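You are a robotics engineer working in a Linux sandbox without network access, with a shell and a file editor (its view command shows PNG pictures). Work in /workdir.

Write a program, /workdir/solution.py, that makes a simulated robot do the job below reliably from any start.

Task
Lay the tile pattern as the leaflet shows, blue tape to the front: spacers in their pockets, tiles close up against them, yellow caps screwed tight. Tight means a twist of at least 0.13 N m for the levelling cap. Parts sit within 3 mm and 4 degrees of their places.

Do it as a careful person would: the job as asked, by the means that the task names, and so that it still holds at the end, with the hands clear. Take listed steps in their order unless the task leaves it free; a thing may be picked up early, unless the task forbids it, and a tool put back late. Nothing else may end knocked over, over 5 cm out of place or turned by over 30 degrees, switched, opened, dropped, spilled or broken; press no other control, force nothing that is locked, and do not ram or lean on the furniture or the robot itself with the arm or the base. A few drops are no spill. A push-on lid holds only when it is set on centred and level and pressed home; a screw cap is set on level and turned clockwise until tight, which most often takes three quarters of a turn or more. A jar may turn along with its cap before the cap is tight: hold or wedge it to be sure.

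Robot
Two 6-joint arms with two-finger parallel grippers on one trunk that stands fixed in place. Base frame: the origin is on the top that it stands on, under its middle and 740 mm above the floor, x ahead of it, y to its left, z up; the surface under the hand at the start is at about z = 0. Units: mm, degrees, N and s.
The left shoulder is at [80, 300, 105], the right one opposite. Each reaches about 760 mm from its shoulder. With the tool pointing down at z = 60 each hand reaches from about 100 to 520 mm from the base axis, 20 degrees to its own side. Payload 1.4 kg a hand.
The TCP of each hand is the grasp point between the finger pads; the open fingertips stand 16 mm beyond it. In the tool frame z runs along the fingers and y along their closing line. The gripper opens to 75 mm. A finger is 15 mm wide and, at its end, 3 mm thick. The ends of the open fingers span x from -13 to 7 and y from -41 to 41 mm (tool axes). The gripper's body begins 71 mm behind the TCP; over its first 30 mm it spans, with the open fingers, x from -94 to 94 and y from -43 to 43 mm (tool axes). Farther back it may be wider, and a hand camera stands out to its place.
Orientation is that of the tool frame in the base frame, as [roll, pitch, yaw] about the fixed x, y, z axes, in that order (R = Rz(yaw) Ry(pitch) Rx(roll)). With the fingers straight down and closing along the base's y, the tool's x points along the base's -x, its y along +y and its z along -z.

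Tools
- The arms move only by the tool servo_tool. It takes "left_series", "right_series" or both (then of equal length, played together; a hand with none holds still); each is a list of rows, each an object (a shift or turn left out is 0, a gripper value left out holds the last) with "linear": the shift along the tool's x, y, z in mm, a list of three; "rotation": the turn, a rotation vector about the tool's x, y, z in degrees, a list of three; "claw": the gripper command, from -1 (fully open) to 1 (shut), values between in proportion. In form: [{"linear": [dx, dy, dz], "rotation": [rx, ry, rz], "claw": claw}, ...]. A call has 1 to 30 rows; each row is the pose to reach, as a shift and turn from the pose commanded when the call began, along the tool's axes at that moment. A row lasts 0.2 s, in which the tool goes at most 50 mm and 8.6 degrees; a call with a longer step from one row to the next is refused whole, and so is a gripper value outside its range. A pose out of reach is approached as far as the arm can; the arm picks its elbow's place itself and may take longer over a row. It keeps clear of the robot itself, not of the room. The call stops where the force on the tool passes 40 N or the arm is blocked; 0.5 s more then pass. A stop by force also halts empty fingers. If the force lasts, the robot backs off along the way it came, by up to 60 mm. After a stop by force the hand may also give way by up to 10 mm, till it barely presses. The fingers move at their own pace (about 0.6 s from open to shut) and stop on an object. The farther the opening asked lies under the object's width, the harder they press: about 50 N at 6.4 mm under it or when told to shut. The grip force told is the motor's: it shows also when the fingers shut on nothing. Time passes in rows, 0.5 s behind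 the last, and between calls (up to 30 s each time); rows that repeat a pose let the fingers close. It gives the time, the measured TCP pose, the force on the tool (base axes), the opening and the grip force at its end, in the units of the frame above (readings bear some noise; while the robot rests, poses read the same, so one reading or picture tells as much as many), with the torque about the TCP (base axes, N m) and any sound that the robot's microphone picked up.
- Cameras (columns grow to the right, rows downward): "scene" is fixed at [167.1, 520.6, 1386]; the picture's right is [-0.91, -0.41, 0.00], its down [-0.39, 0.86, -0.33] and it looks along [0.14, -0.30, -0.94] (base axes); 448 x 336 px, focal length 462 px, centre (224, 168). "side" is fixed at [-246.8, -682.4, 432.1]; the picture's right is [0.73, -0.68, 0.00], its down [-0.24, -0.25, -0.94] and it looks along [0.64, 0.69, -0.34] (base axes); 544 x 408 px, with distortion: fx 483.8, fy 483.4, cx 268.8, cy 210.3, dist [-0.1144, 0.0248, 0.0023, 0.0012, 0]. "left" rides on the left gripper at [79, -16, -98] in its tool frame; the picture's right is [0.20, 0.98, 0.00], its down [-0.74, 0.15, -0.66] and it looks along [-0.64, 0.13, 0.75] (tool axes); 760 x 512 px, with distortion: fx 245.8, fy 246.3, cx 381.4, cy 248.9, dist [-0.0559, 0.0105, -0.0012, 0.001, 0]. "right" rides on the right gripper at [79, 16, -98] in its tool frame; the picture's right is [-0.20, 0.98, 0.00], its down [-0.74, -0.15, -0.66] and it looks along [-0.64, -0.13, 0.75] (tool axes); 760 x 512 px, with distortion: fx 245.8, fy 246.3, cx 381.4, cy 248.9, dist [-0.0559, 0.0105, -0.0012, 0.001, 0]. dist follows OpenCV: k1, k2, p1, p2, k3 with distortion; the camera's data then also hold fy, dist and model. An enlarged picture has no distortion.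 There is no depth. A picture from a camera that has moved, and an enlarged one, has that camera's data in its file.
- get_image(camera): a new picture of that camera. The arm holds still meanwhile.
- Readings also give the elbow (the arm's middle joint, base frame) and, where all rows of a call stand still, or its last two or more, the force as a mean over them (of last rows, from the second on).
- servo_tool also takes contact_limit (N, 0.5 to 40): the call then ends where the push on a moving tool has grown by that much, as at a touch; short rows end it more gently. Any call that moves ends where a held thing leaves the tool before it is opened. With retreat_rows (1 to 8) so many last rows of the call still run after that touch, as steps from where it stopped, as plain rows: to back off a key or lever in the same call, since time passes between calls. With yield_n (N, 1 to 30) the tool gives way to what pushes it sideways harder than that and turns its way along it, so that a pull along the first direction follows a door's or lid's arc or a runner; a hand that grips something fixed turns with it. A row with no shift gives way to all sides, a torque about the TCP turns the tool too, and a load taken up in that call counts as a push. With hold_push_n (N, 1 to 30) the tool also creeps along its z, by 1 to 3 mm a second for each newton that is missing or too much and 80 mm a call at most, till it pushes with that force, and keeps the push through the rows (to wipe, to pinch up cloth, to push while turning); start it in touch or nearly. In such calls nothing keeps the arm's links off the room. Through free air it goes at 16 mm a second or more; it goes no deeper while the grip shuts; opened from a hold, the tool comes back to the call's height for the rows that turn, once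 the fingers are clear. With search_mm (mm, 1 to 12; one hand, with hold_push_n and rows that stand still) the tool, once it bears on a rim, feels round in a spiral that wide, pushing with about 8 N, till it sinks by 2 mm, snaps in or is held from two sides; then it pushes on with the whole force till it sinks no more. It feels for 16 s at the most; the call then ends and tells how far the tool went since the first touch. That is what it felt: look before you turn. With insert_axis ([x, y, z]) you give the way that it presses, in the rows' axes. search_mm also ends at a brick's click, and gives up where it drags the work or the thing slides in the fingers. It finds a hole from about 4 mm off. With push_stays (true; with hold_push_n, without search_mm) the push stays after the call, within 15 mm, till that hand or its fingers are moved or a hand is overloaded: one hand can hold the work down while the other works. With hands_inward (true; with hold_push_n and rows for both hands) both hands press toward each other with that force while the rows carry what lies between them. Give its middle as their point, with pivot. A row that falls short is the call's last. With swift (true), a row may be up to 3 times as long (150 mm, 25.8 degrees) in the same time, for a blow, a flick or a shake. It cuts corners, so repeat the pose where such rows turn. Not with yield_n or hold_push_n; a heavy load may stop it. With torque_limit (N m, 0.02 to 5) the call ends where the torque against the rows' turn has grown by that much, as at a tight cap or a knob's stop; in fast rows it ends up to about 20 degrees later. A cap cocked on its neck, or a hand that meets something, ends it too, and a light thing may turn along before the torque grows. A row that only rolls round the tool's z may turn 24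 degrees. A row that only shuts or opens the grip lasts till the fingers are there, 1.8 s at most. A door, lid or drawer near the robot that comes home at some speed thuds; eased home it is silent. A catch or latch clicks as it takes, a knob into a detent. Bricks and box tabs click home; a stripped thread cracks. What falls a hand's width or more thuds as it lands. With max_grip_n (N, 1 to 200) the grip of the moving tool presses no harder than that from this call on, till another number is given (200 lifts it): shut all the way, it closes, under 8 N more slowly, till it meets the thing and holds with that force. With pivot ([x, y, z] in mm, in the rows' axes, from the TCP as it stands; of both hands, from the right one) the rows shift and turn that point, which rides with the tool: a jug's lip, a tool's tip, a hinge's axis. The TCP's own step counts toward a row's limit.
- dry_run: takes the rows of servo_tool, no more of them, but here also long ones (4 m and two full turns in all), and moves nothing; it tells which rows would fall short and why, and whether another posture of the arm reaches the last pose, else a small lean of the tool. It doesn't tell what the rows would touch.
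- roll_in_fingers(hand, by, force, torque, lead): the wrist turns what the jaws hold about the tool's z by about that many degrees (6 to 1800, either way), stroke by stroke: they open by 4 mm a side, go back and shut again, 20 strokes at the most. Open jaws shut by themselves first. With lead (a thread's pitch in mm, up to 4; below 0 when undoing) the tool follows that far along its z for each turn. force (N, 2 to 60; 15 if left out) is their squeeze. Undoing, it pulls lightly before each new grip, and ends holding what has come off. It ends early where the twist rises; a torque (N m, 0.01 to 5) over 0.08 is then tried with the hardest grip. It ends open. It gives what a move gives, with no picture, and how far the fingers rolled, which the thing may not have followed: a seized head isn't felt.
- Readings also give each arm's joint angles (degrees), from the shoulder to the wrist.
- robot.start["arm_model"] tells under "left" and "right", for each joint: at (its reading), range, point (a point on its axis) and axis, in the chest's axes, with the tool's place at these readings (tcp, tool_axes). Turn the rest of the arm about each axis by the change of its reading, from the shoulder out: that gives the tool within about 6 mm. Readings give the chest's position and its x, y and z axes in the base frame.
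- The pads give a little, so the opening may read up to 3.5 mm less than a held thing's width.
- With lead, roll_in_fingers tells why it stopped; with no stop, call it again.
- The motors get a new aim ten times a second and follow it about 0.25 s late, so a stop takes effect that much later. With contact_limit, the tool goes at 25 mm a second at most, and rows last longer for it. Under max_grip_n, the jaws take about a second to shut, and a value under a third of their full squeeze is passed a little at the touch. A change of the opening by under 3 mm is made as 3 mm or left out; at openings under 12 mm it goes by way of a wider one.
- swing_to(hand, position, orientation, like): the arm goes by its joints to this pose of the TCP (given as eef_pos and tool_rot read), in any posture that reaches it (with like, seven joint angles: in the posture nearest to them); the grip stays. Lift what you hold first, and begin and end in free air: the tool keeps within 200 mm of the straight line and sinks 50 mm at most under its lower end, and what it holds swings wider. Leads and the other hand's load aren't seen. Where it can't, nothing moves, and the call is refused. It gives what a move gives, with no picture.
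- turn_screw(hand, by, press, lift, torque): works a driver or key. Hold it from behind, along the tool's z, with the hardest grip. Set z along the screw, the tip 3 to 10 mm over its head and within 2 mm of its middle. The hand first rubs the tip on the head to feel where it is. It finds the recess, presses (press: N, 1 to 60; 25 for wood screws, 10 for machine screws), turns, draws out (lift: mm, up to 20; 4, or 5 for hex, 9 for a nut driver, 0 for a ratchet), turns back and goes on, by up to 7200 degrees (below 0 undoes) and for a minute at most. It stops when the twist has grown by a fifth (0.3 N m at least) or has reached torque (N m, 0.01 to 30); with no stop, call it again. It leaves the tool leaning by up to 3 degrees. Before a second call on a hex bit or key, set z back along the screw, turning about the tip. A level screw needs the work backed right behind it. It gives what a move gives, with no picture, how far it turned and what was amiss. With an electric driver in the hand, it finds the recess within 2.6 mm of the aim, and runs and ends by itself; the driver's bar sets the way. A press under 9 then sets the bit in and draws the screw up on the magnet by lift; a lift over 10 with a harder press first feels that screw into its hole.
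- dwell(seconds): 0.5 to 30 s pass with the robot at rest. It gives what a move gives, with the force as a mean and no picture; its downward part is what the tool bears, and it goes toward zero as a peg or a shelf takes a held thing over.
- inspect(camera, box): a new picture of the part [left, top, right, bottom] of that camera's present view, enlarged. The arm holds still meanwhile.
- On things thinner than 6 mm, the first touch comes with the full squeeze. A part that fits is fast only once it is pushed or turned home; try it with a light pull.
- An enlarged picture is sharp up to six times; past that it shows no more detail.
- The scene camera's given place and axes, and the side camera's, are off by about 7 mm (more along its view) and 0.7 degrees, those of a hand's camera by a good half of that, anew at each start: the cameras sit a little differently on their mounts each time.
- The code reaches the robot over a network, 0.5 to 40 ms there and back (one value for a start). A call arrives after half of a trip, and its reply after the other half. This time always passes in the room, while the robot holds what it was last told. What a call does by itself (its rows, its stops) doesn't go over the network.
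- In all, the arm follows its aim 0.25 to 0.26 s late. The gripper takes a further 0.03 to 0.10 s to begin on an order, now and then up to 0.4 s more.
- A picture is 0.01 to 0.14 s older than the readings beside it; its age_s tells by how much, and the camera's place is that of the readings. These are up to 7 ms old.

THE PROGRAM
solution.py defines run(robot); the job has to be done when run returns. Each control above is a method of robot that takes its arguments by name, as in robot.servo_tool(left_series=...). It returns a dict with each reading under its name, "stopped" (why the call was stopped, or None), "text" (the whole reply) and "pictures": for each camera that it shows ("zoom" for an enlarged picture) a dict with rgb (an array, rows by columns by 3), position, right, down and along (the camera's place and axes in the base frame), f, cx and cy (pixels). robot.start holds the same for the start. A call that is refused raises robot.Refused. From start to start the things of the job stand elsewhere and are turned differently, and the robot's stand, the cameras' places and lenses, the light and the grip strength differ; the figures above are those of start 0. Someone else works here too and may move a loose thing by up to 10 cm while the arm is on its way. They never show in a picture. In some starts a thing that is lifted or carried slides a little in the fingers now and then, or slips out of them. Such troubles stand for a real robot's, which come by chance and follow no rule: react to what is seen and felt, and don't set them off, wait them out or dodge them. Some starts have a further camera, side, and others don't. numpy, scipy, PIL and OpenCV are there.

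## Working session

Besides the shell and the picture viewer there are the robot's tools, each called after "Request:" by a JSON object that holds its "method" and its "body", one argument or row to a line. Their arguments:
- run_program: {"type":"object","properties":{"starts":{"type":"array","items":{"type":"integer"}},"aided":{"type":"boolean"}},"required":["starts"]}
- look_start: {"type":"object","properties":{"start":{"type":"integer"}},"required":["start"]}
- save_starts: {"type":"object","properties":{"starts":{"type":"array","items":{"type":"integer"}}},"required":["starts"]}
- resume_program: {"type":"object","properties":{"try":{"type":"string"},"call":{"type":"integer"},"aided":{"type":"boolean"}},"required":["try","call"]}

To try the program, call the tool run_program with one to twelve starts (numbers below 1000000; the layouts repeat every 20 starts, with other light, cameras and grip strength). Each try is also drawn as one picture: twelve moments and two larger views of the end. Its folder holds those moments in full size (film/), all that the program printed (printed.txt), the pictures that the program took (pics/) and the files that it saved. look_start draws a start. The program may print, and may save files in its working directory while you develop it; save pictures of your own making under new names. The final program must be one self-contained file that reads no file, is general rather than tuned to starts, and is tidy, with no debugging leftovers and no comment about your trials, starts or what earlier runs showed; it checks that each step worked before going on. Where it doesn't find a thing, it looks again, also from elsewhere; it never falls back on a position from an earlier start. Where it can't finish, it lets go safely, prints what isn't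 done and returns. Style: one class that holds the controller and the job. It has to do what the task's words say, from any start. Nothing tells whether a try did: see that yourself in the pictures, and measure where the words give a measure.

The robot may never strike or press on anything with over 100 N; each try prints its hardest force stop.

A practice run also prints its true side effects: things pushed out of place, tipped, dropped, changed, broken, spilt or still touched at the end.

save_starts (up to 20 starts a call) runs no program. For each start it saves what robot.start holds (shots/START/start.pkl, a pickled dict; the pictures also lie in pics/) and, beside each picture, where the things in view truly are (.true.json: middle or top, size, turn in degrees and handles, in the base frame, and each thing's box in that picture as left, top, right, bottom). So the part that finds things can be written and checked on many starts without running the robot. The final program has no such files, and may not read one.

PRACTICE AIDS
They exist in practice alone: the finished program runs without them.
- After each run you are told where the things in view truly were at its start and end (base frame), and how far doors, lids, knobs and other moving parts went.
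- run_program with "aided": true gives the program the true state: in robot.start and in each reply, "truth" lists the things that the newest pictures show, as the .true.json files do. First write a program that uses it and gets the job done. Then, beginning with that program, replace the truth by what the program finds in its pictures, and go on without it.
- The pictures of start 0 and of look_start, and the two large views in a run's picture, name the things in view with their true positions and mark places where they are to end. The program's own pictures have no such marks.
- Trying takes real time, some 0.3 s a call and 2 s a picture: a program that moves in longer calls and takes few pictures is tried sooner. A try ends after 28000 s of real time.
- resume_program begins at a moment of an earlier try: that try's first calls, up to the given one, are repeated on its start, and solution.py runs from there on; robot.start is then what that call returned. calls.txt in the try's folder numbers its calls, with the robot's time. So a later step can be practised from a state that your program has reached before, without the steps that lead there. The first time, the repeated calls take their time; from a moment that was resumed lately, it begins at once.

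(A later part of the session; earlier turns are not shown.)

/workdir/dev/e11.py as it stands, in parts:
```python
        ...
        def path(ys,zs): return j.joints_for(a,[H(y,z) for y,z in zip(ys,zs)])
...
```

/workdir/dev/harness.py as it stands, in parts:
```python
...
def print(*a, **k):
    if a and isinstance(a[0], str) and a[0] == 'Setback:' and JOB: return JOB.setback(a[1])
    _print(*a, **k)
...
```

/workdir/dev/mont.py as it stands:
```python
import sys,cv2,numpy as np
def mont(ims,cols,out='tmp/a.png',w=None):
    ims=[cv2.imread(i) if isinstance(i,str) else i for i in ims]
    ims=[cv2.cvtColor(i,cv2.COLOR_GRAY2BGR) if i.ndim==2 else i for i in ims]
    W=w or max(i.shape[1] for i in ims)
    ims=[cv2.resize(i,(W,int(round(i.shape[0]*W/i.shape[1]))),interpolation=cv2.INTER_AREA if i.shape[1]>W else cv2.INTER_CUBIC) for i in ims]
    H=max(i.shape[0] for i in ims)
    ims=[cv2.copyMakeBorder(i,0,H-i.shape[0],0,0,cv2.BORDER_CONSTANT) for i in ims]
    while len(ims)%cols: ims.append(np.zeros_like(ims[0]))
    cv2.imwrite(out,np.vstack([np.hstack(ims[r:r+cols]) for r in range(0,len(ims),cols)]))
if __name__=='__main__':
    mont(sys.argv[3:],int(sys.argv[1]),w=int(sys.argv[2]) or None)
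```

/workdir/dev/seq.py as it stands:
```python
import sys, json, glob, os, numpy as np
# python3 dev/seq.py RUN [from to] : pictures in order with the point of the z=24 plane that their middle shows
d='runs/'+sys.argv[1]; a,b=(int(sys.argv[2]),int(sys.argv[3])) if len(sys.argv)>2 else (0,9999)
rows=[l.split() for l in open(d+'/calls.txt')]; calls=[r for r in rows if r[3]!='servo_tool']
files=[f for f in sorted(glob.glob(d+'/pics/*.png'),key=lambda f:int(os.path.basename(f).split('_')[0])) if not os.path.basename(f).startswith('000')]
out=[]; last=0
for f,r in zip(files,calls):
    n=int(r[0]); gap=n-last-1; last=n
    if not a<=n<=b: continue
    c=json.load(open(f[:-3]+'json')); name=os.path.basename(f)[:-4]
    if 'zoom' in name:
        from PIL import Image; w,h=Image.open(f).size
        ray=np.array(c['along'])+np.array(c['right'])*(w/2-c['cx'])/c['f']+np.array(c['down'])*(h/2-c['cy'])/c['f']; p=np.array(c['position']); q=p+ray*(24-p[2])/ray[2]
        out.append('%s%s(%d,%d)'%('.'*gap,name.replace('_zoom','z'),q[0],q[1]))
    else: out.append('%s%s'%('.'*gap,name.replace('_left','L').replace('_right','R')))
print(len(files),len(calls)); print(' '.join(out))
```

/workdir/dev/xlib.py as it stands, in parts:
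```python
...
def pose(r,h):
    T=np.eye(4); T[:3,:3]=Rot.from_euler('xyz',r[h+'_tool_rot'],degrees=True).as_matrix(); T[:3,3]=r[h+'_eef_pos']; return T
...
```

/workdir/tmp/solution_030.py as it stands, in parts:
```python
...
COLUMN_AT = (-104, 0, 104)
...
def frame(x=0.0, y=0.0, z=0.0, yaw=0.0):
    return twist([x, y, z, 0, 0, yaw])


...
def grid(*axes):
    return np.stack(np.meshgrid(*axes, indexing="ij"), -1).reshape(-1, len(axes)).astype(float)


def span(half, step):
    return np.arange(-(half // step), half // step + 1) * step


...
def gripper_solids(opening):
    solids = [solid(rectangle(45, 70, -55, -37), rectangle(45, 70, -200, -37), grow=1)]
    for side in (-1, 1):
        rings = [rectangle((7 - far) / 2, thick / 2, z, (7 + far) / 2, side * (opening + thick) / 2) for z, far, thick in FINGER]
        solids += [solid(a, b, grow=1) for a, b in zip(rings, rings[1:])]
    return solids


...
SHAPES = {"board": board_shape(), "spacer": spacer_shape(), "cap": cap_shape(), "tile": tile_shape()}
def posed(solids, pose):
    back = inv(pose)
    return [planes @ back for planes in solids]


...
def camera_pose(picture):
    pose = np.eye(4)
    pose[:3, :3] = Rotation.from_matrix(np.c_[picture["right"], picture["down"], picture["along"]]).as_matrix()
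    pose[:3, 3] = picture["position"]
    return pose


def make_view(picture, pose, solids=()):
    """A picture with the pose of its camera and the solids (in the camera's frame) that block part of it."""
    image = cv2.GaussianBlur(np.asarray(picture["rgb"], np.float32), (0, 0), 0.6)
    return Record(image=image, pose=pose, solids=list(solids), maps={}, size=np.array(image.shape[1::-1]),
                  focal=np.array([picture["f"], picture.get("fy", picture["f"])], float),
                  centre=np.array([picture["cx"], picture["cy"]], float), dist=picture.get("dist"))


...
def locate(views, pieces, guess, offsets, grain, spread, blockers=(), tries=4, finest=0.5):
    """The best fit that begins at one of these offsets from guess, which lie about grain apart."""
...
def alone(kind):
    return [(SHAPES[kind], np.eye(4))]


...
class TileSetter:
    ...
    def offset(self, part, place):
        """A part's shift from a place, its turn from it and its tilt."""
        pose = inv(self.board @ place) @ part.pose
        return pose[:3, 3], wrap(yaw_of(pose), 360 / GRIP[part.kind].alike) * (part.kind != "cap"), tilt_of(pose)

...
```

View /workdir/tmp/a.png

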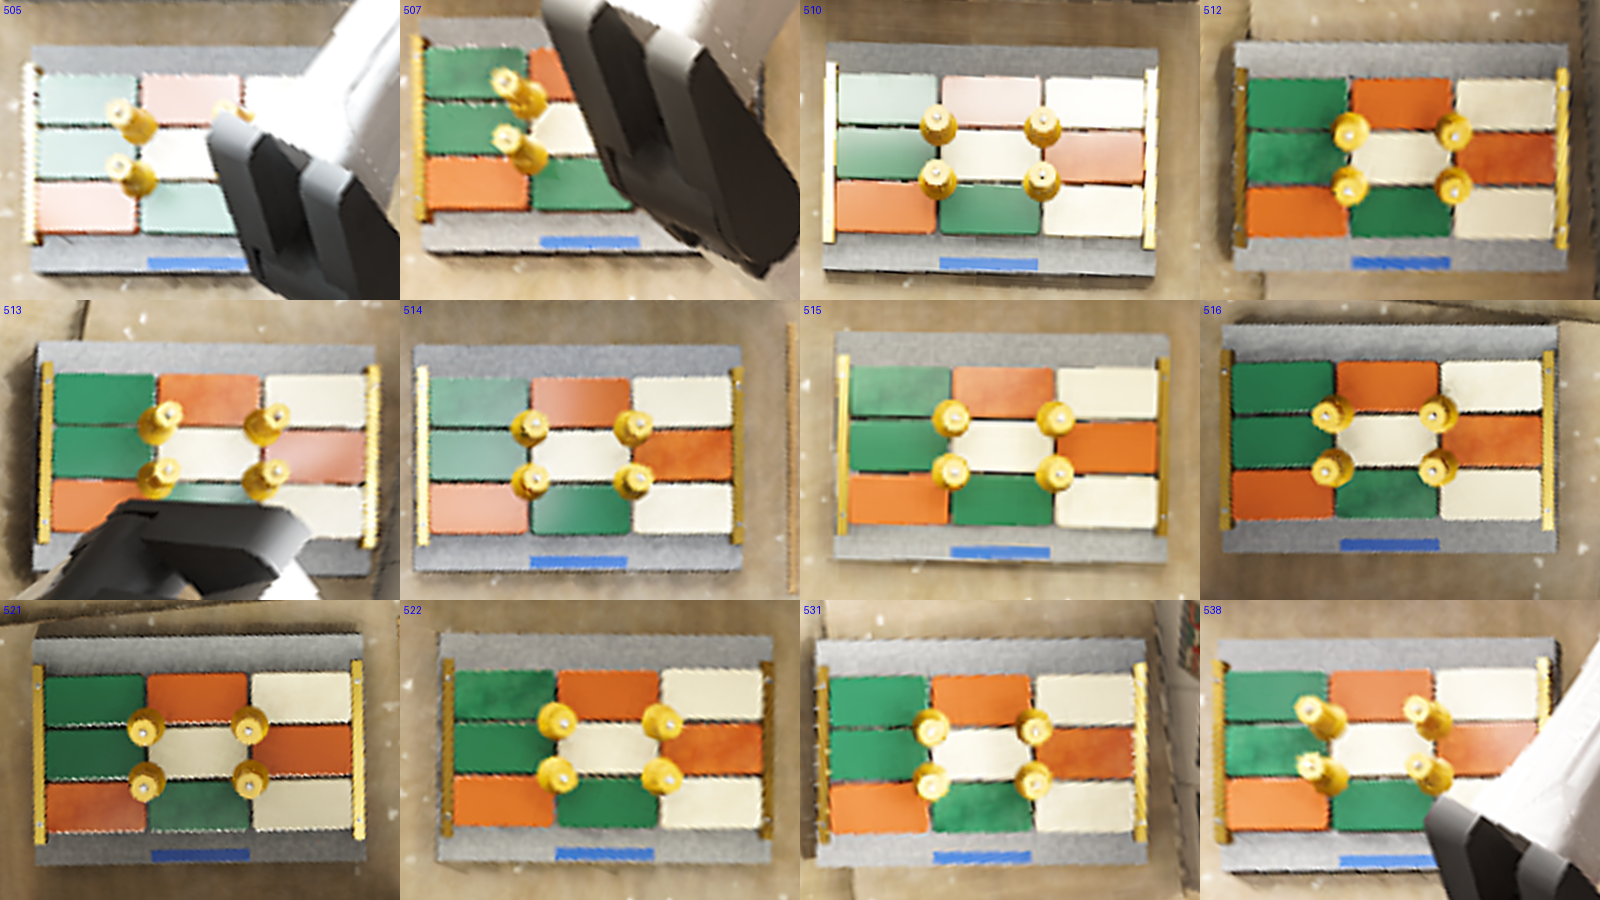

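```bash
cd /workdir && python3 dev/seq.py 031_start522 60 470; python3 dev/seq.py 031_start538 60 480; python3 dev/seq.py 031_start513 60 700;  python3 dev/seq.py 031_start516 60 700
```

```text
224 224
.075R .077z(250,-310) ...083R 084z(350,-40) ......092R 093z(348,-36) .096z(331,-309) ...101R 102z(386,-4) .......111R 112z(393,-11) ..116z(478,-317) ..119R 120z(430,-319) .123z(442,-309) ...127R 128z(384,81) ....134R 135z(368,75) .137z(394,-294) ...142R 143z(306,-46) ....149R 150z(297,-44) ..153z(290,-1) ...158L 159z(404,106) .....165L 166z(397,99) .169z(466,262) .....176L 177z(378,158) ......184L 185z(375,171) ..189z(361,374) ....194L 195z(379,-39) .....202L 203z(380,-22) ..206z(466,386) ....212L 213z(381,56) .....220L 221z(378,71) ..224z(255,258) ....230L 231z(437,167) ....236L 237z(431,170) ..241L 242z(416,128) ....247L 248z(414,125) ....253L 254z(414,126) .....261L 262z(413,127) ....267L 268z(412,125) ..272z(488,-237) ....277R 278z(410,-56) .......287R 288z(413,-59) ......295R 296z(414,-60) ......303R 304z(413,-58) ......312R 313z(413,-58) .........324z(457,-196) ...328R 329z(410,-59) ....334R 335z(417,-58) ..339R 340z(435,-84) .....346R 347z(432,-88) .....353R 354z(432,-85) ....359R 360z(433,-86) ..364z(357,255) ....369L 370z(440,69) ....375L 376z(435,73) ......384L 385z(416,67) ..388z(262,380) .....394L 395z(318,170) .....402L 403z(316,171) ....408L 409z(320,174) ....414L 415z(320,174) ....420L 421z(321,173) ..425z(349,-193) ....430R 431z(332,-82) ....436R 437z(332,-85) ....442R 443z(336,-85) ....448R 449z(336,-84) ....455R 456z(336,-84) ..459z(244,-195) ....464R 465z(338,24) ....470R 471z(335,17) .....478R 479z(340,19) .481z(492,-376) ...485R 486z(333,-89) ....491R 492z(326,-88) ..496z(322,-56) .....502L 503z(398,116) .......511L 512z(397,104) .514L 515z(397,107)
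231 231
.075R .078R .080z(322,-309) ...085R 086z(349,-37) ....092R 093z(343,-32) .096z(478,-304) ...101R 102z(303,-45) ....107R 108z(298,-41) ...113z(280,-37) .....121L 122z(416,99) ....127L 128z(413,96) ..132z(230,-297) ...137R 138z(395,-38) .....144R 145z(396,-31) .148z(399,-303) ...152R 153z(366,81) .....160R 161z(354,75) ..165z(464,247) .167L 168z(473,303) 169z(431,273) 170z(465,263) 171z(433,346) .174L 175z(475,407) 176z(387,418) 177z(421,416) 179z(431,410) ..182R .185R ..188L 189z(398,402) 190z(392,307) 191z(454,315) 193z(364,307) .195L ..199R .201R ..204L .206L .209z(457,419) ......216L 217z(305,42) .......226L 227z(307,44) .229z(305,46) ...233L 234z(393,25) .....241L 242z(385,40) ..245z(249,265) ....251L 252z(391,133) .....258L 259z(386,147) ..262z(357,403) ....268L 269z(389,-81) .....275L 276z(386,-62) ..280z(465,275) .....286L 287z(445,142) ....292L 293z(445,148) ....299L 300z(431,151) ....305L 306z(430,153) ..309z(458,-188) ...314R 315z(410,-51) .....321R 322z(418,-54) .....328R 329z(411,-56) .....335R 336z(412,-57) ......344R 345z(410,-55) ..348z(249,409) ....353L 354z(446,32) ....360L 361z(443,41) ......368L 369z(428,44) ....374L 375z(428,44) ..379z(354,-188) .....385R 386z(326,-94) .....392R 393z(325,-98) .....399R 400z(329,-102) ..404z(245,-191) ....409R 410z(328,6) .......418R 419z(327,0) .......428R 429z(332,1) ..432L 433z(360,309) .435z(359,276) ....440L 441z(325,143) ....447L 448z(327,146) ....453L 454z(333,143) ....459L 460z(333,145) ....465L 466z(334,146) ..470z(486,-371) ...474R 475z(331,-75) ....480R 481z(322,-80) ..484z(326,-66) ...488L 489z(430,105) ......497L 498z(419,101) .500L 501z(410,108) .....507z(412,109) ....512z(410,107) ....517z(411,107) ....523z(411,105) ....528z(409,105)
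203 203
.076R .078R .081R .083R .086R .088z(355,-364) ...093R 094z(253,-81) ....100R 101z(247,-82) .103z(449,-369) ....110R 111z(243,-26) ....116R 117z(239,-30) .120z(281,-361) ....125R 126z(352,-58) .....133R 134z(350,-65) .136z(198,-363) ..140R 141z(273,-324) .143z(267,-334) ...148R 149z(344,-23) .....156R 157z(341,-21) .159z(202,-239) ....165R 166z(200,-262) .169z(221,-292) ...173R 174z(180,-89) ......182R 183z(169,-78) ..186z(307,216) ...191L 192z(385,-23) ......200L 201z(373,-33) ..204z(432,-293) ...209R 210z(285,-67) .....216R 217z(271,-59) ..220z(417,218) ...225L 226z(155,-5) .....232L 233z(155,-13) ....239L 240z(158,-30) ......247L 248z(158,-29) .....255L 256z(160,-29) .258z(421,356) ....263L 264z(369,28) ........274L 275z(370,28) ...279L 280z(369,24) ......288L 289z(369,9) .291z(315,359) ....296L 297z(309,368) .300z(329,396) ....305L 306z(264,12) ....311L 312z(262,5) .....319L 320z(266,-10) ....325L 326z(264,-10) .328z(214,359) ...332L 333z(180,-121) ......341L 342z(175,-128) ..345L 346z(185,-125) .......355L 356z(191,-120) ......363L 364z(189,-118) ...368z(325,-295) ....374R 375z(388,-102) ....380R 381z(385,-103) .....387R 388z(386,-93) ....393R 394z(384,-93) ..398z(212,257) ...402L 403z(294,-121) .....409L 410z(297,-118) ......418L 419z(295,-104) ....424L 425z(295,-103) ...429z(345,-436) ....434R 435z(258,-74) .......444R 445z(249,-80) .447R 448z(237,-74) .....454z(237,-72) .....461z(237,-72) ....466z(237,-73) ....471z(237,-74) ....476z(238,-74) ....482z(238,-75) ....487z(238,-76) ......494z(239,-77) ..............510R 511z(239,-78) .513z(429,-430) ....518R 519z(248,-20) ......526R 527z(240,-26) .529R 530z(224,-21) ......538z(227,-20) ......545z(227,-20) ....550z(228,-21) ....555z(228,-22) .....562z(229,-22) ....567z(229,-23) ....572z(230,-23) ....577z(230,-25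) .............592R 593z(231,-25) .595z(282,-429) ...599R 600z(357,-44) ......607R 608z(354,-60) .610R 611z(339,-55) .....617z(340,-54) ....623z(340,-54) ....628z(340,-56) ....633z(341,-56) ....638z(341,-57) ....643z(342,-58) ....649z(342,-59) ....654z(342,-59) ..........665R 666z(343,-60) .668z(189,-435) ....673R 674z(333,13) .....680R 681z(336,0) .684R 685z(333,0) ......692z(335,1) ....697z(336,2) ....702z(336,0) ....707z(336,0) ....712z(337,-1) ....718z(338,-2) ....723z(337,-3) ....728z(338,-3) ...............744R 745z(339,-6)
192 192
.075R .078R .080z(407,-306) ..084R 085z(469,-302) .088z(473,-302) ...093R 094z(292,89) ......102R 103z(301,85) .105z(327,-309) ...110R 111z(358,-4) .....118R 119z(367,-13) .122z(247,-306) ...126R 127z(304,-11) .....134R 135z(313,-18) ..139z(504,-316) .....146R 147z(348,95) ....153R 154z(354,92) .156z(269,-242) ...161R 162z(362,-68) .......170R 171z(359,-86) ..175z(382,449) ...179L 180z(339,131) ......188L 189z(331,147) ..193z(481,-245) .....199R 200z(454,-219) .203z(462,-183) ....208R 209z(353,31) .....216R 217z(349,14) ..220z(487,316) ...225L 226z(293,-70) ....231L 232z(295,-67) .....238L 239z(294,-66) ..243z(376,-248) ...247R 248z(282,118) ....253R 254z(283,110) .......263R 264z(285,111) ..267z(378,316) ...272L 273z(282,32) .......281L 282z(281,35) ......290L 291z(283,36) .293z(487,448) ......301L 302z(393,153) .....308L 309z(393,155) ......316L 317z(379,156) ....322L 323z(379,155) ..327z(258,389) ......334L 335z(424,-58) .......344L 345z(417,-50) .......353L 354z(396,-49) ....359L 360z(398,-56) .......369L 370z(398,-60) ..373R 374z(399,-60) .....381R 382z(396,-50) ..385z(270,314) .....391L 392z(404,42) ......400L 401z(401,49) .......409L 410z(389,50) ..413z(392,-388) ...418R 419z(351,4) ......426R 427z(362,-7) .429R 430z(361,-5) .....436z(358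,0) ....442z(360,-1) ....447z(360,-2) ....452z(360,-3) ....457z(360,-4) .....464z(362,-6) ....469z(361,-5) ....474z(361,-6) ...................495R 496z(365,-9) .498z(481,-372) ...502R 503z(299,-3) ......510R 511z(309,-14) .513R 514z(308,-14) .....521z(304,-11) ....526z(306,-11) ....531z(306,-11) ....536z(307,-13) .....543z(308,-13) ....548z(308,-15) ....553z(309,-15) ....558z(309,-16) ............571R 572z(312,-17) .575z(246,-377) ...579R 580z(281,94) .....586R 587z(296,87) ...591L 592z(308,77) ......599z(313,81) ....605z(311,80) ....610z(311,81) ....615z(310,80) ....620z(309,79) ....625z(309,78) ....631z(309,78) ....636z(310,78) ...................656L 657z(309,75) ..660z(329,-360) ....665R 666z(387,122) ......674R 675z(377,103) ..678L 679z(360,86) .....685z(363,92) ....690z(362,91) ....695z(362,91) ....700z(361,89) ....706z(361,89) ....711z(360,88) ....716z(361,88) ....721z(360,87) ................738L 739z(362,84)
```

```bash
cd /workdir && L=""; for s in 505 507 513 538; do L="$L $(ls runs/031_start$s/pics/*.png | grep -E 'left|right' | sort | tail -1)"; done; echo $L; python3 dev/mont.py 2 760 $L; cp tmp/a.png tmp/b.png; p(){ for n in "${@:2}"; do ls runs/031_start$1/pics/${n}_*.png; done; }; python3 dev/mont.py 4 400 $(p 522 277 278 296 313) $(p 522 324 328 329 335) $(p 538 165 167 174 188) $(p 513 166 297) $(p 516 199 200)
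```

```text
runs/031_start505/pics/754_left.png runs/031_start507/pics/770_left.png runs/031_start513/pics/744_right.png runs/031_start538/pics/827_left.png
```

View /workdir/tmp/b.png

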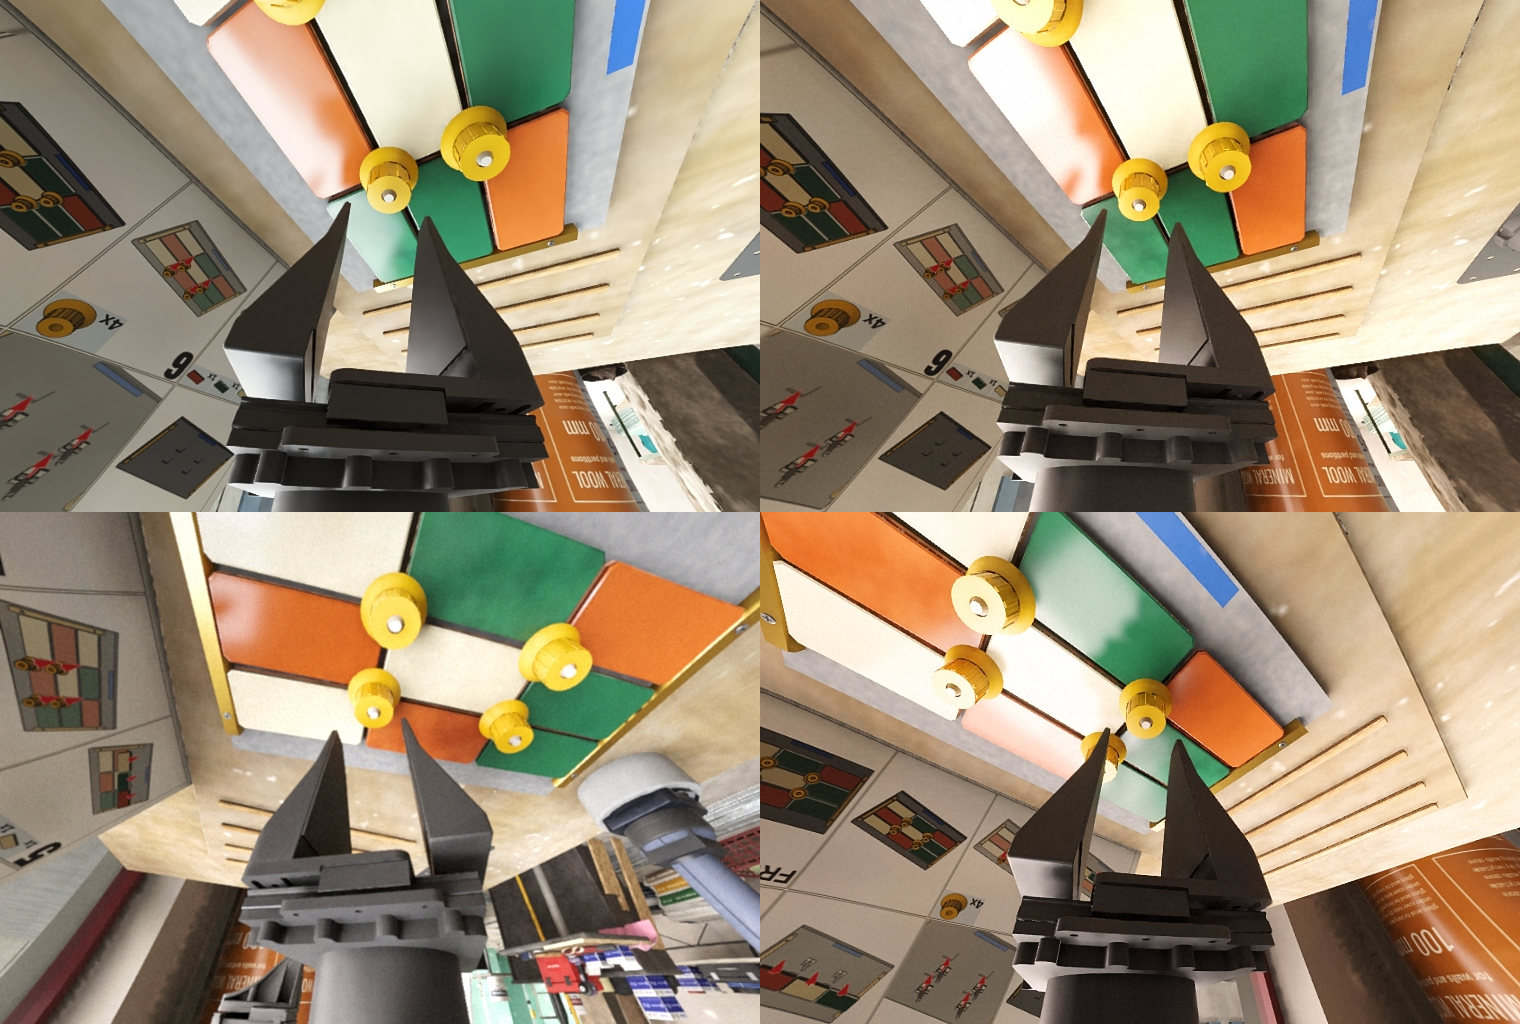

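View /workdir/tmp/a.png

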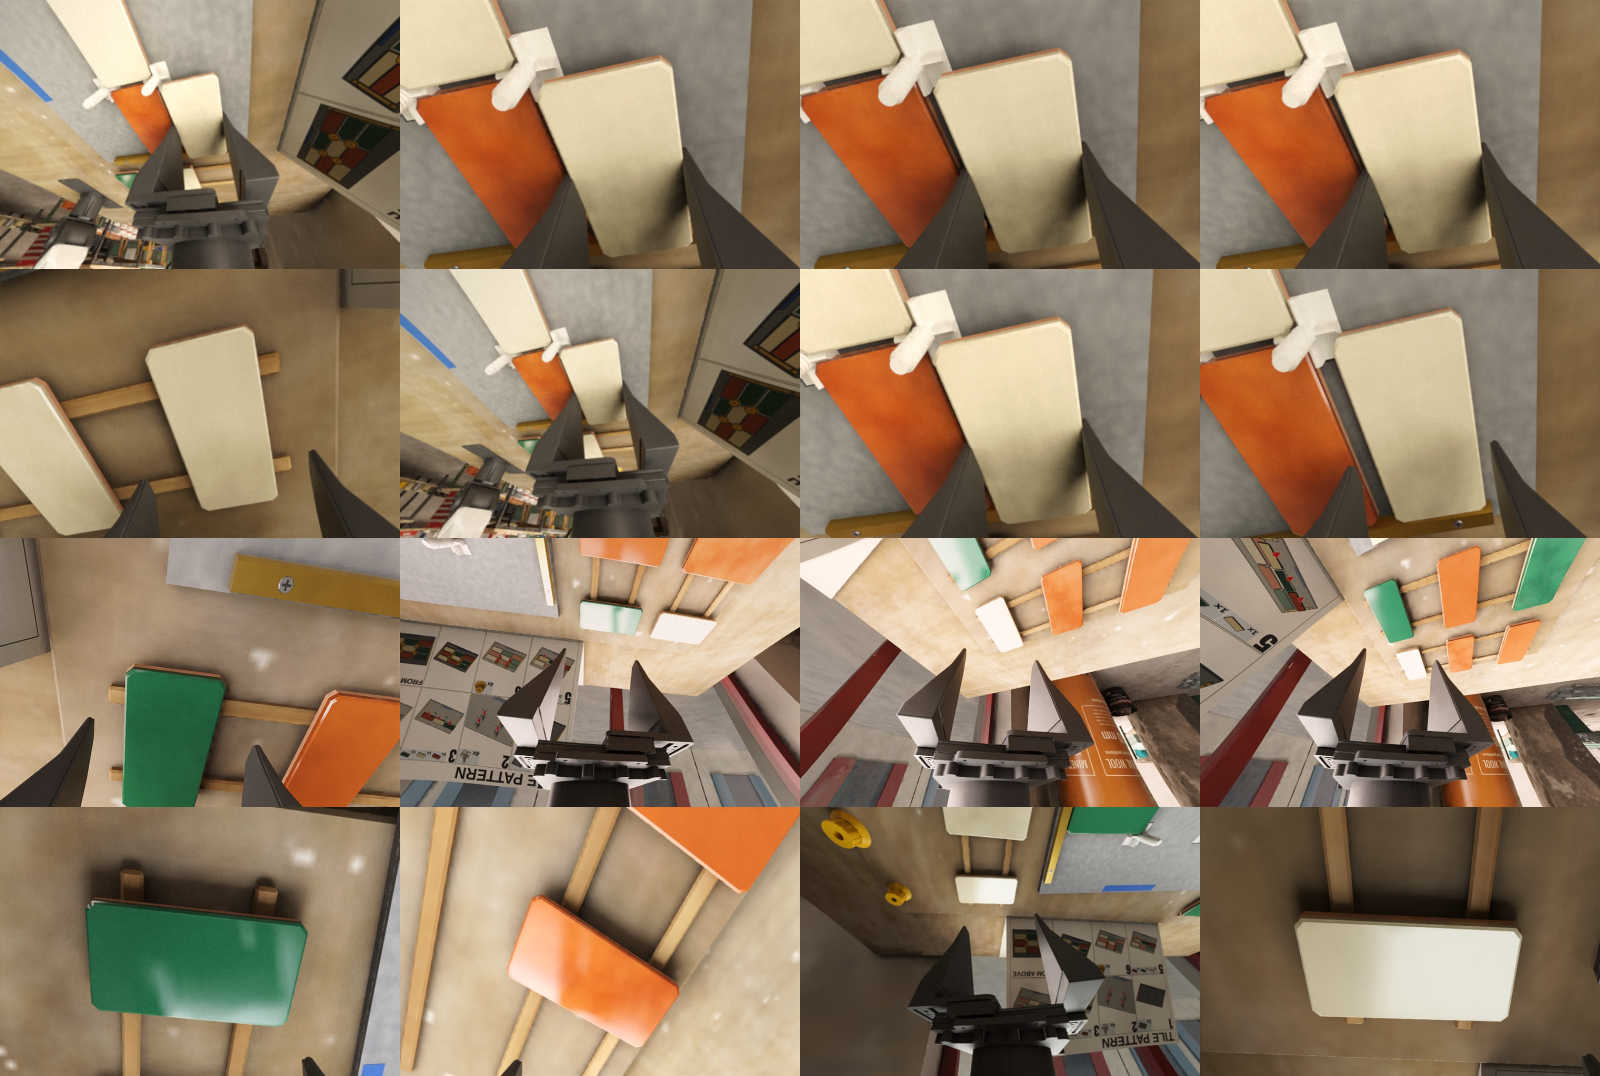

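```bash
cd /workdir && L=""; for s in 505 507; do L="$L $(ls runs/031_start$s/pics/*.png | grep -E '_right' | sort | tail -6 | sed -n '1p;3p;6p')"; done; echo $L; python3 dev/mont.py 3 520 $L; ls runs/*/notes.txt | tr '\n' ' '; grep -h "tighten" runs/022_start*/notes.txt | cut -c1-230 | head -40
```

```text
runs/031_start505/pics/574_right.png runs/031_start505/pics/591_right.png runs/031_start505/pics/689_right.png runs/031_start507/pics/526_right.png runs/031_start507/pics/606_right.png runs/031_start507/pics/704_right.png
runs/012_start11/notes.txt runs/012_start3/notes.txt runs/012_start5/notes.txt runs/012_start9/notes.txt runs/013_start11/notes.txt runs/013_start3/notes.txt runs/013_start5/notes.txt runs/013_start9/notes.txt runs/015_start0/notes.txt runs/015_start11/notes.txt runs/015_start5/notes.txt runs/016_start11/notes.txt runs/016_start5/notes.txt runs/017_start5/notes.txt runs/018_start5/notes.txt runs/019_start100/notes.txt runs/019_start101/notes.txt runs/019_start103/notes.txt runs/019_start109/notes.txt runs/019_start111/notes.txt runs/020_start202/notes.txt runs/020_start204/notes.txt runs/020_start206/notes.txt runs/020_start208/notes.txt runs/020_start212/notes.txt runs/020_start216/notes.txt runs/021_start2/notes.txt runs/021_start5/notes.txt runs/021_start7/notes.txt runs/022_start305/notes.txt runs/022_start307/notes.txt runs/022_start310/notes.txt runs/022_start313/notes.txt runs/022_start314/notes.txt runs/022_start315/notes.txt runs/023_start5/notes.txt runs/024_start2/notes.txt runs/025_start7/notes.txt runs/026_start5/notes.txt runs/027_start305/notes.txt runs/028_start305/notes.txt runs/029_start17/notes.txt runs/029_start18/notes.txt runs/029_start19/notes.txt runs/029_start2/notes.txt runs/029_start4/notes.txt runs/029_start8/notes.txt [445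 827s]   tighten at 52.7 -26.4 0.1 drag 0.03 turned 18 -0.03 0.00 0.05 0.08 0.12 0.15 0.10 0.05 -0.01 0.14 0.16 0.14 0.19 0.23 0.20 0.20 0.24
[534 991s]   tighten at 51.9 27.2 0.4 drag 0.03 turned 13 0.01 0.00 0.03 0.07 0.05 0.03 0.09 0.13 0.19 0.16 0.18 0.17 0.13 0.21 0.20 0.21 0.23 0.21
[613 1142s]   tighten at -51.0 -27.5 0.2 drag 0.03 turned 7 0.01 0.01 0.00 0.03 0.14 0.20 0.17 0.23 0.18 0.18 0.23 0.23 0.24 0.24 0.26
[706 1319s]   tighten at -51.7 26.3 -0.7 drag 0.03 turned 13 -0.03 0.01 0.03 0.02 0.05 0.00 0.13 0.18 0.15 0.14 0.16 0.17 0.16 0.25 0.25 0.24 0.24 0.23
[439 810s]   tighten at -51.8 27.2 0.7 drag 0.03 turned 6 0.00 0.00 0.02 0.08 0.15 0.21 0.21 0.19 0.20 0.19
[518 967s]   tighten at 52.2 -26.5 0.2 drag 0.03 turned 6 0.02 0.07 0.05 0.11 0.13 0.24 0.26 0.25 0.21 0.25
[596 1120s]   tighten at 52.5 27.3 0.1 drag 0.03 turned 6 0.01 0.01 0.00 0.08 0.13 0.22 0.24 0.17 0.21 0.19
[676 1271s]   tighten at -51.5 -27.5 0.2 drag 0.03 turned 6 0.00 0.05 0.03 0.04 0.14 0.20 0.21 0.20 0.25 0.20
[450 835s]   tighten at 51.8 -27.3 -0.8 drag 0.03 turned 7 -0.01 0.00 0.03 0.07 0.03 0.13 0.19 0.22 0.20 0.19 0.17
[523 979s]   tighten at 52.4 27.5 -0.2 drag 0.03 turned 5 0.02 0.04 0.07 0.14 0.18 0.18 0.21 0.21 0.19
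[599 1124s]   tighten at -52.0 -26.9 0.8 drag 0.03 turned 6 0.01 -0.02 0.00 0.06 0.13 0.18 0.21 0.20 0.21 0.23
[685 1290s]   tighten at -51.6 27.4 0.9 drag 0.03 turned 16 -0.04 0.05 0.07 0.08 0.10 0.12 0.09 -0.02 0.03 0.14 0.22 0.19 0.20 0.19 0.20
[425 766s]   tighten at -52.0 -27.6 -0.1 drag 0.03 turned 6 -0.03 0.04 0.03 0.13 0.16 0.18 0.17 0.22 0.21 0.22
[511 920s]   tighten at -51.6 26.5 0.5 drag 0.03 turned 22 -0.04 0.00 0.05 0.02 0.14 0.16 0.15 0.15 0.08 0.09 0.07 0.02 0.00 0.12 0.22 0.18 0.20 0.17 0.21 0.25 0.27 0.25 0.20 0.25
[587 1057s]   tighten at 52.1 -27.7 0.2 drag 0.03 turned 6 0.02 0.07 0.10 0.16 0.17 0.27 0.25 0.27 0.24 0.19
[662 1205s]   tighten at 52.1 27.1 0.2 drag 0.03 turned 6 0.03 0.02 0.03 0.14 0.16 0.20 0.20 0.20 0.21 0.18
[437 797s]   tighten at 51.9 -27.2 -0.3 drag 0.03 turned 10 -0.01 0.00 0.01 0.04 0.06 0.10 0.19 0.17 0.19 0.19 0.20 0.25 0.19 0.17 0.21 0.20 0.19 0.22 0.20 0.21 0.21
[510 940s]   tighten at 52.6 27.0 0.0 drag 0.03 turned 4 0.00 0.08 0.14 0.22 0.20 0.26 0.23 0.23
[592 1102s]   tighten at -51.6 -27.7 0.2 drag 0.03 turned 6 0.00 0.01 0.03 0.04 0.16 0.21 0.25 0.20 0.25 0.21
[668 1257s]   tighten at -51.8 26.7 0.1 drag 0.03 turned 5 0.00 0.02 0.06 0.16 0.21 0.22 0.20 0.18 0.21
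[508 933s]   tighten at -51.3 -27.6 0.7 drag 0.03 turned 6 -0.02 0.05 0.03 0.07 0.17 0.21 0.23 0.19 0.20 0.21
[589 1078s]   tighten at -50.9 27.1 0.8 drag 0.03 turned 7 -0.01 0.00 -0.03 0.05 0.14 0.20 0.16 0.22 0.14 0.19 0.21 0.27 0.30 0.26 0.26
[669 1231s]   tighten at 52.3 -26.9 -0.1 drag 0.03 turned 5 -0.03 0.01 0.10 0.21 0.16 0.17 0.19 0.19 0.23 0.24 0.21 0.22 0.23
[747 1394s]   tighten at 52.5 26.7 0.2 drag 0.03 turned 5 -0.02 0.02 0.05 0.15 0.23 0.23 0.18 0.21 0.22
```

View /workdir/tmp/a.png

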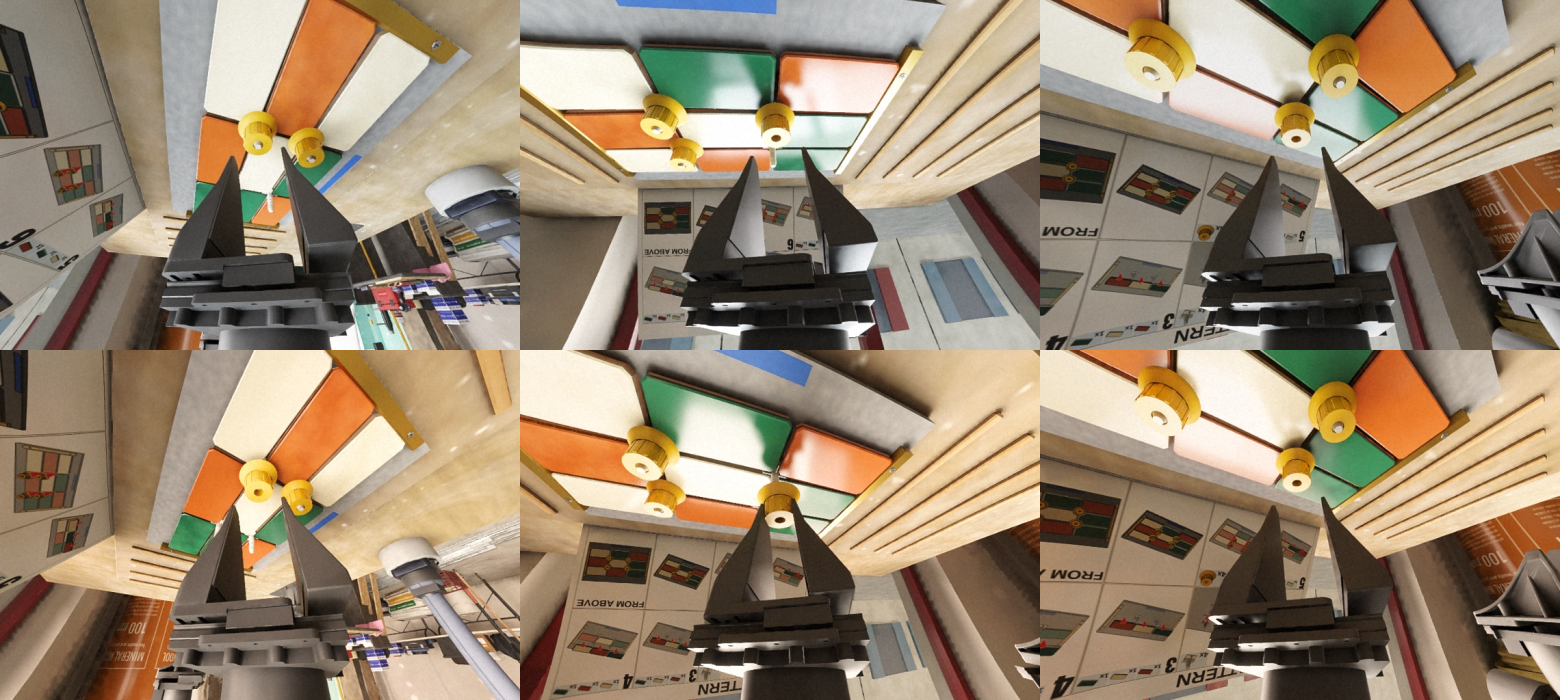

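```bash
cd /workdir && cat > dev/audit.py <<'E'
import sys, json, glob, os, numpy as np
from PIL import Image
sys.path.insert(0,'tmp'); import solution_030 as S
from solution_030 import *
# python3 dev/audit.py RUN x,y,yaw u,v first : offset of the tile at (u,v) in every whole hand picture from number first on
d='runs/'+sys.argv[1]; x,y,yaw=map(float,sys.argv[2].split(',')); u,v=map(float,sys.argv[3].split(',')); first=int(sys.argv[4]); last=int(sys.argv[5]) if len(sys.argv)>5 else 9999
board=frame(x,y,24,yaw)
def load(f):
    c=json.load(open(f[:-3]+'json')); c['rgb']=np.array(Image.open(f).convert('RGB')); return c
files=sorted(glob.glob(d+'/pics/*.png')); c0={h:load(d+f'/pics/000_{h}.png') for h in ('left','right')}
def nominal(h):
    s=1 if h=='left' else -1; p=np.eye(4); p[:3,:3]=Rotation.from_matrix(np.c_[[.2*s,.98,0],[-.74,.15*s,-.66],[-.64,.13*s,.75]]).as_matrix(); p[:3,3]=[79,-16*s,-98]; return p
for i,f in enumerate(files):
    n=os.path.basename(f)[:-4]; k=int(n.split('_')[0]); h=n.split('_')[1]
    if not first<=k<=last or h not in c0: continue
    c=load(f); view=make_view(c,camera_pose(c),posed(gripper_solids(60),inv(nominal(h))))
    off=grid(span(28,4),span(28,4),span(12,6),span(4,4),span(4,4),span(6,2))
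    tiles=[(SHAPES['tile'],frame(a,b)) for a in COLUMN_AT for b in (0,54)]
    fit=locate([view],alone('board')+tiles,board,off,4,[25,25,15,5,5,6],tries=6,finest=.7)
    if not fit: continue
    g=fit.pose@frame(u,v); t=locate([view],alone('tile'),g,grid(span(7.5,1.5),span(7.5,1.5),[0],[0],[0],span(3,3)),1.5,[6,6,.3,.15,.15,4],posed(SHAPES['board'].solids,fit.pose),tries=3)
    if t: print(n,'q %.2f %.2f seen %d'%(fit.quality,t.quality,t.seen),np.round(t.offset[[0,1,5]],1))
E
python3 dev/seq.py 031_start515 330 520; time python3 dev/audit.py 031_start515 370,90,-90 104,-54 360
```

```text
203 203
....373R 374z(327,-41) .376z(275,-207) ...380R 381z(328,66) ......389R 390z(327,58) .......398R 399z(333,60) ......407R 408z(335,53) .410z(489,-327) ...414R 415z(327,-37) .....421R 422z(322,-34) .425z(400,-324) ...429R 430z(353,-8) ....435R 436z(364,-19) ..439z(312,-21) ...444L 445z(356,123) .....451L 452z(348,132) .454L 455z(345,148) .....461z(348,150) ....467z(348,149) ....472z(349,149) ....477z(347,147) ....482z(348,147) ....488z(347,146) ....493z(347,145) ....498z(346,145) ..............513L 514z(345,141) ..518z(370,-21) ....523L 524z(416,153) .....530L 531z(404,144) .533L 534z(399,148) ......541z(403,149) ....547z(403,149) ....552z(403,149) ....557z(403,148) ....562z(402,147) ....568z(402,147)
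361_right q 0.54 0.31 seen 194 [-2.8 -5.  -0. ]
367_right q 0.54 0.50 seen 194 [ 0.2 -5.1 -0.1]
373_right q 0.58 0.45 seen 214 [-0.  -0.1 -0.5]
380_right q 0.50 0.53 seen 141 [ 1.3 -1.  -0. ]
389_right q 0.50 0.41 seen 114 [ 0.8 -0.4  0.4]
398_right q 0.52 0.54 seen 166 [ 0.7 -0.5 -0.3]
407_right q 0.45 0.54 seen 91 [ 0.9 -0.9 -0.3]
414_right q 0.43 0.29 seen 205 [ 0.  -0.7 -0. ]
421_right q 0.46 0.37 seen 197 [ 0.2 -0.6 -0.2]
429_right q 0.45 0.41 seen 172 [0.6 0.8 0.3]
435_right q 0.48 0.54 seen 166 [ 0.8 -0.9 -0.1]
444_left q 0.52 0.59 seen 141 [ 0.1 -1.1 -0.2]
451_left q 0.54 0.60 seen 141 [ 0.2 -1.2 -0.3]
604_right q 0.45 0.59 seen 204 [ 1.1 -0.9  0.1]
612_right q 0.44 0.55 seen 201 [ 0.9 -1.   0. ]
617_left q 0.54 0.43 seen 154 [ 0.3 -1.  -0.2]
682_left q 0.54 0.56 seen 229 [ 0.4 -1.3 -0.3]
690_right q 0.44 0.48 seen 121 [-0.6 -0.3 -0.8]
699_right q 0.41 0.42 seen 110 [ 0.  -0.4 -0.5]
704_left q 0.52 0.61 seen 174 [-0.1 -1.1 -0.1]
783_left q 0.49 0.63 seen 180 [ 0.  -1.  -0.1]
real	2m39.273s
user	3m55.114s
sys	0m13.862s
```

```bash
cd /workdir && python3 dev/seq.py 030_start408 290 440; export OMP_NUM_THREADS=1 OPENBLAS_NUM_THREADS=1; (timeout 550 python3 dev/audit.py 030_start408 320,90,-90 0,-54 330 520 > tmp/au1.txt &  timeout 550 python3 dev/audit.py 031_start522 370,40,-90 104,54 330 500 > tmp/au2.txt; wait); cat tmp/au1.txt; echo; cat tmp/au2.txt
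```

```text
195 195
....330L 331z(273,207) ..335z(312,-137) ....340R 341z(264,-34) .....347R 348z(262,-39) .....355R 356z(265,-43) .358z(213,-198) ...362R 363z(267,64) ....368R 369z(267,60) .....376R 377z(269,59) .379z(444,-323) ...383R 384z(270,-29) ....390R 391z(269,-22) ..394z(261,-19) ...398L 399z(360,123) .....405L 406z(350,134) .409L 410z(348,147) .....416z(351,147) ....421z(352,147) ....426z(351,146) ....432z(351,145) ....437z(351,144) ....442z(351,144) ....448z(350,143) ....453z(350,143) .................471L 472z(347,140) ..475z(187,-316) ...480R 481z(304,15)
330_left q 0.52 0.33 seen 83 [-5.8  6.2  7. ]
340_right q 0.56 0.23 seen 88 [ 5.  -2.9 -0.1]
347_right q 0.57 0.40 seen 96 [-1.2  2.7 -0.5]
355_right q 0.62 0.38 seen 70 [-1.7  6.  -3.8]
362_right q 0.46 0.38 seen 190 [-4.9 -7.2 -0.3]
368_right q 0.54 0.59 seen 192 [ 0.9 -2.3 -0. ]
376_right q 0.60 0.44 seen 219 [0.9 0.4 0.1]
383_right q 0.45 0.53 seen 187 [0.5 0.6 0.1]
390_right q 0.50 0.55 seen 176 [-0.1  2.7  0. ]
398_left q 0.45 0.52 seen 236 [-0.   0.3 -0. ]
405_left q 0.46 0.49 seen 228 [0.2 0.4 0.1]
409_left q 0.43 0.60 seen 200 [-3.8  0.2  0.1]
471_left q 0.42 0.53 seen 195 [0.3 0.5 0.6]
480_right q 0.44 0.60 seen 187 [1.1 1.1 0.5]
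490_right q 0.48 0.55 seen 179 [-0.1 -0.6 -1.3]
494_right q 0.56 0.45 seen 138 [-0.4 -1.8 -1.6]

334_right q 0.39 0.45 seen 177 [0.4 6.9 0.9]
339_right q 0.45 0.54 seen 139 [-0.   6.6  0.3]
346_right q 0.42 0.65 seen 137 [-0.3  1.2 -0.7]
353_right q 0.49 0.60 seen 138 [ 0.8  0.6 -0.3]
359_right q 0.48 0.57 seen 140 [ 0.7  0.  -0.1]
369_left q 0.38 0.21 seen 82 [5.5 2.8 0.4]
375_left q 0.48 0.55 seen 92 [ 0.   1.3 -0.2]
384_left q 0.53 0.48 seen 73 [0.2 1.7 0.2]
430_right q 0.53 0.42 seen 179 [-0.3 -0.4 -0. ]
436_right q 0.53 0.41 seen 183 [ 0.2  0.3 -0.5]
442_right q 0.57 0.47 seen 183 [ 0.3 -0.2 -0. ]
448_right q 0.52 0.48 seen 183 [ 0.2  0.2 -0.1]
455_right q 0.57 0.48 seen 164 [ 0.6 -0.2  0.1]
464_right q 0.48 0.48 seen 172 [-0.2 -0.3 -0.4]
470_right q 0.47 0.47 seen 176 [-0.2 -0.3 -0.7]
478_right q 0.50 0.52 seen 181 [-0.4 -0.3 -0.4]
485_right q 0.42 0.39 seen 80 [-0.4  0.8 -0.1]
491_right q 0.47 0.41 seen 75 [-0.2  0.5  0.3]
```

```bash
cd /workdir && p(){ for n in "${@:2}"; do ls runs/$1/pics/${n}_*.png; done; }; python3 dev/mont.py 2 760 $(p 030_start408 369 377 376 405) $(p 031_start522 354 360); sed -n '345,358p' runs/030_start408/calls.txt | tr '\n' ';'
```

```text
345 665.6 s servo_tool;346 665.7 s get_image;347 665.7 s inspect;348 675.0 s servo_tool;349 678.8 s servo_tool;350 678.8 s inspect;351 681.3 s servo_tool;352 682.4 s servo_tool;353 685.6 s servo_tool;354 685.6 s get_image;355 685.7 s inspect;356 693.1 s servo_tool;357 694.6 s servo_tool;358 696.2 s servo_tool;
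```

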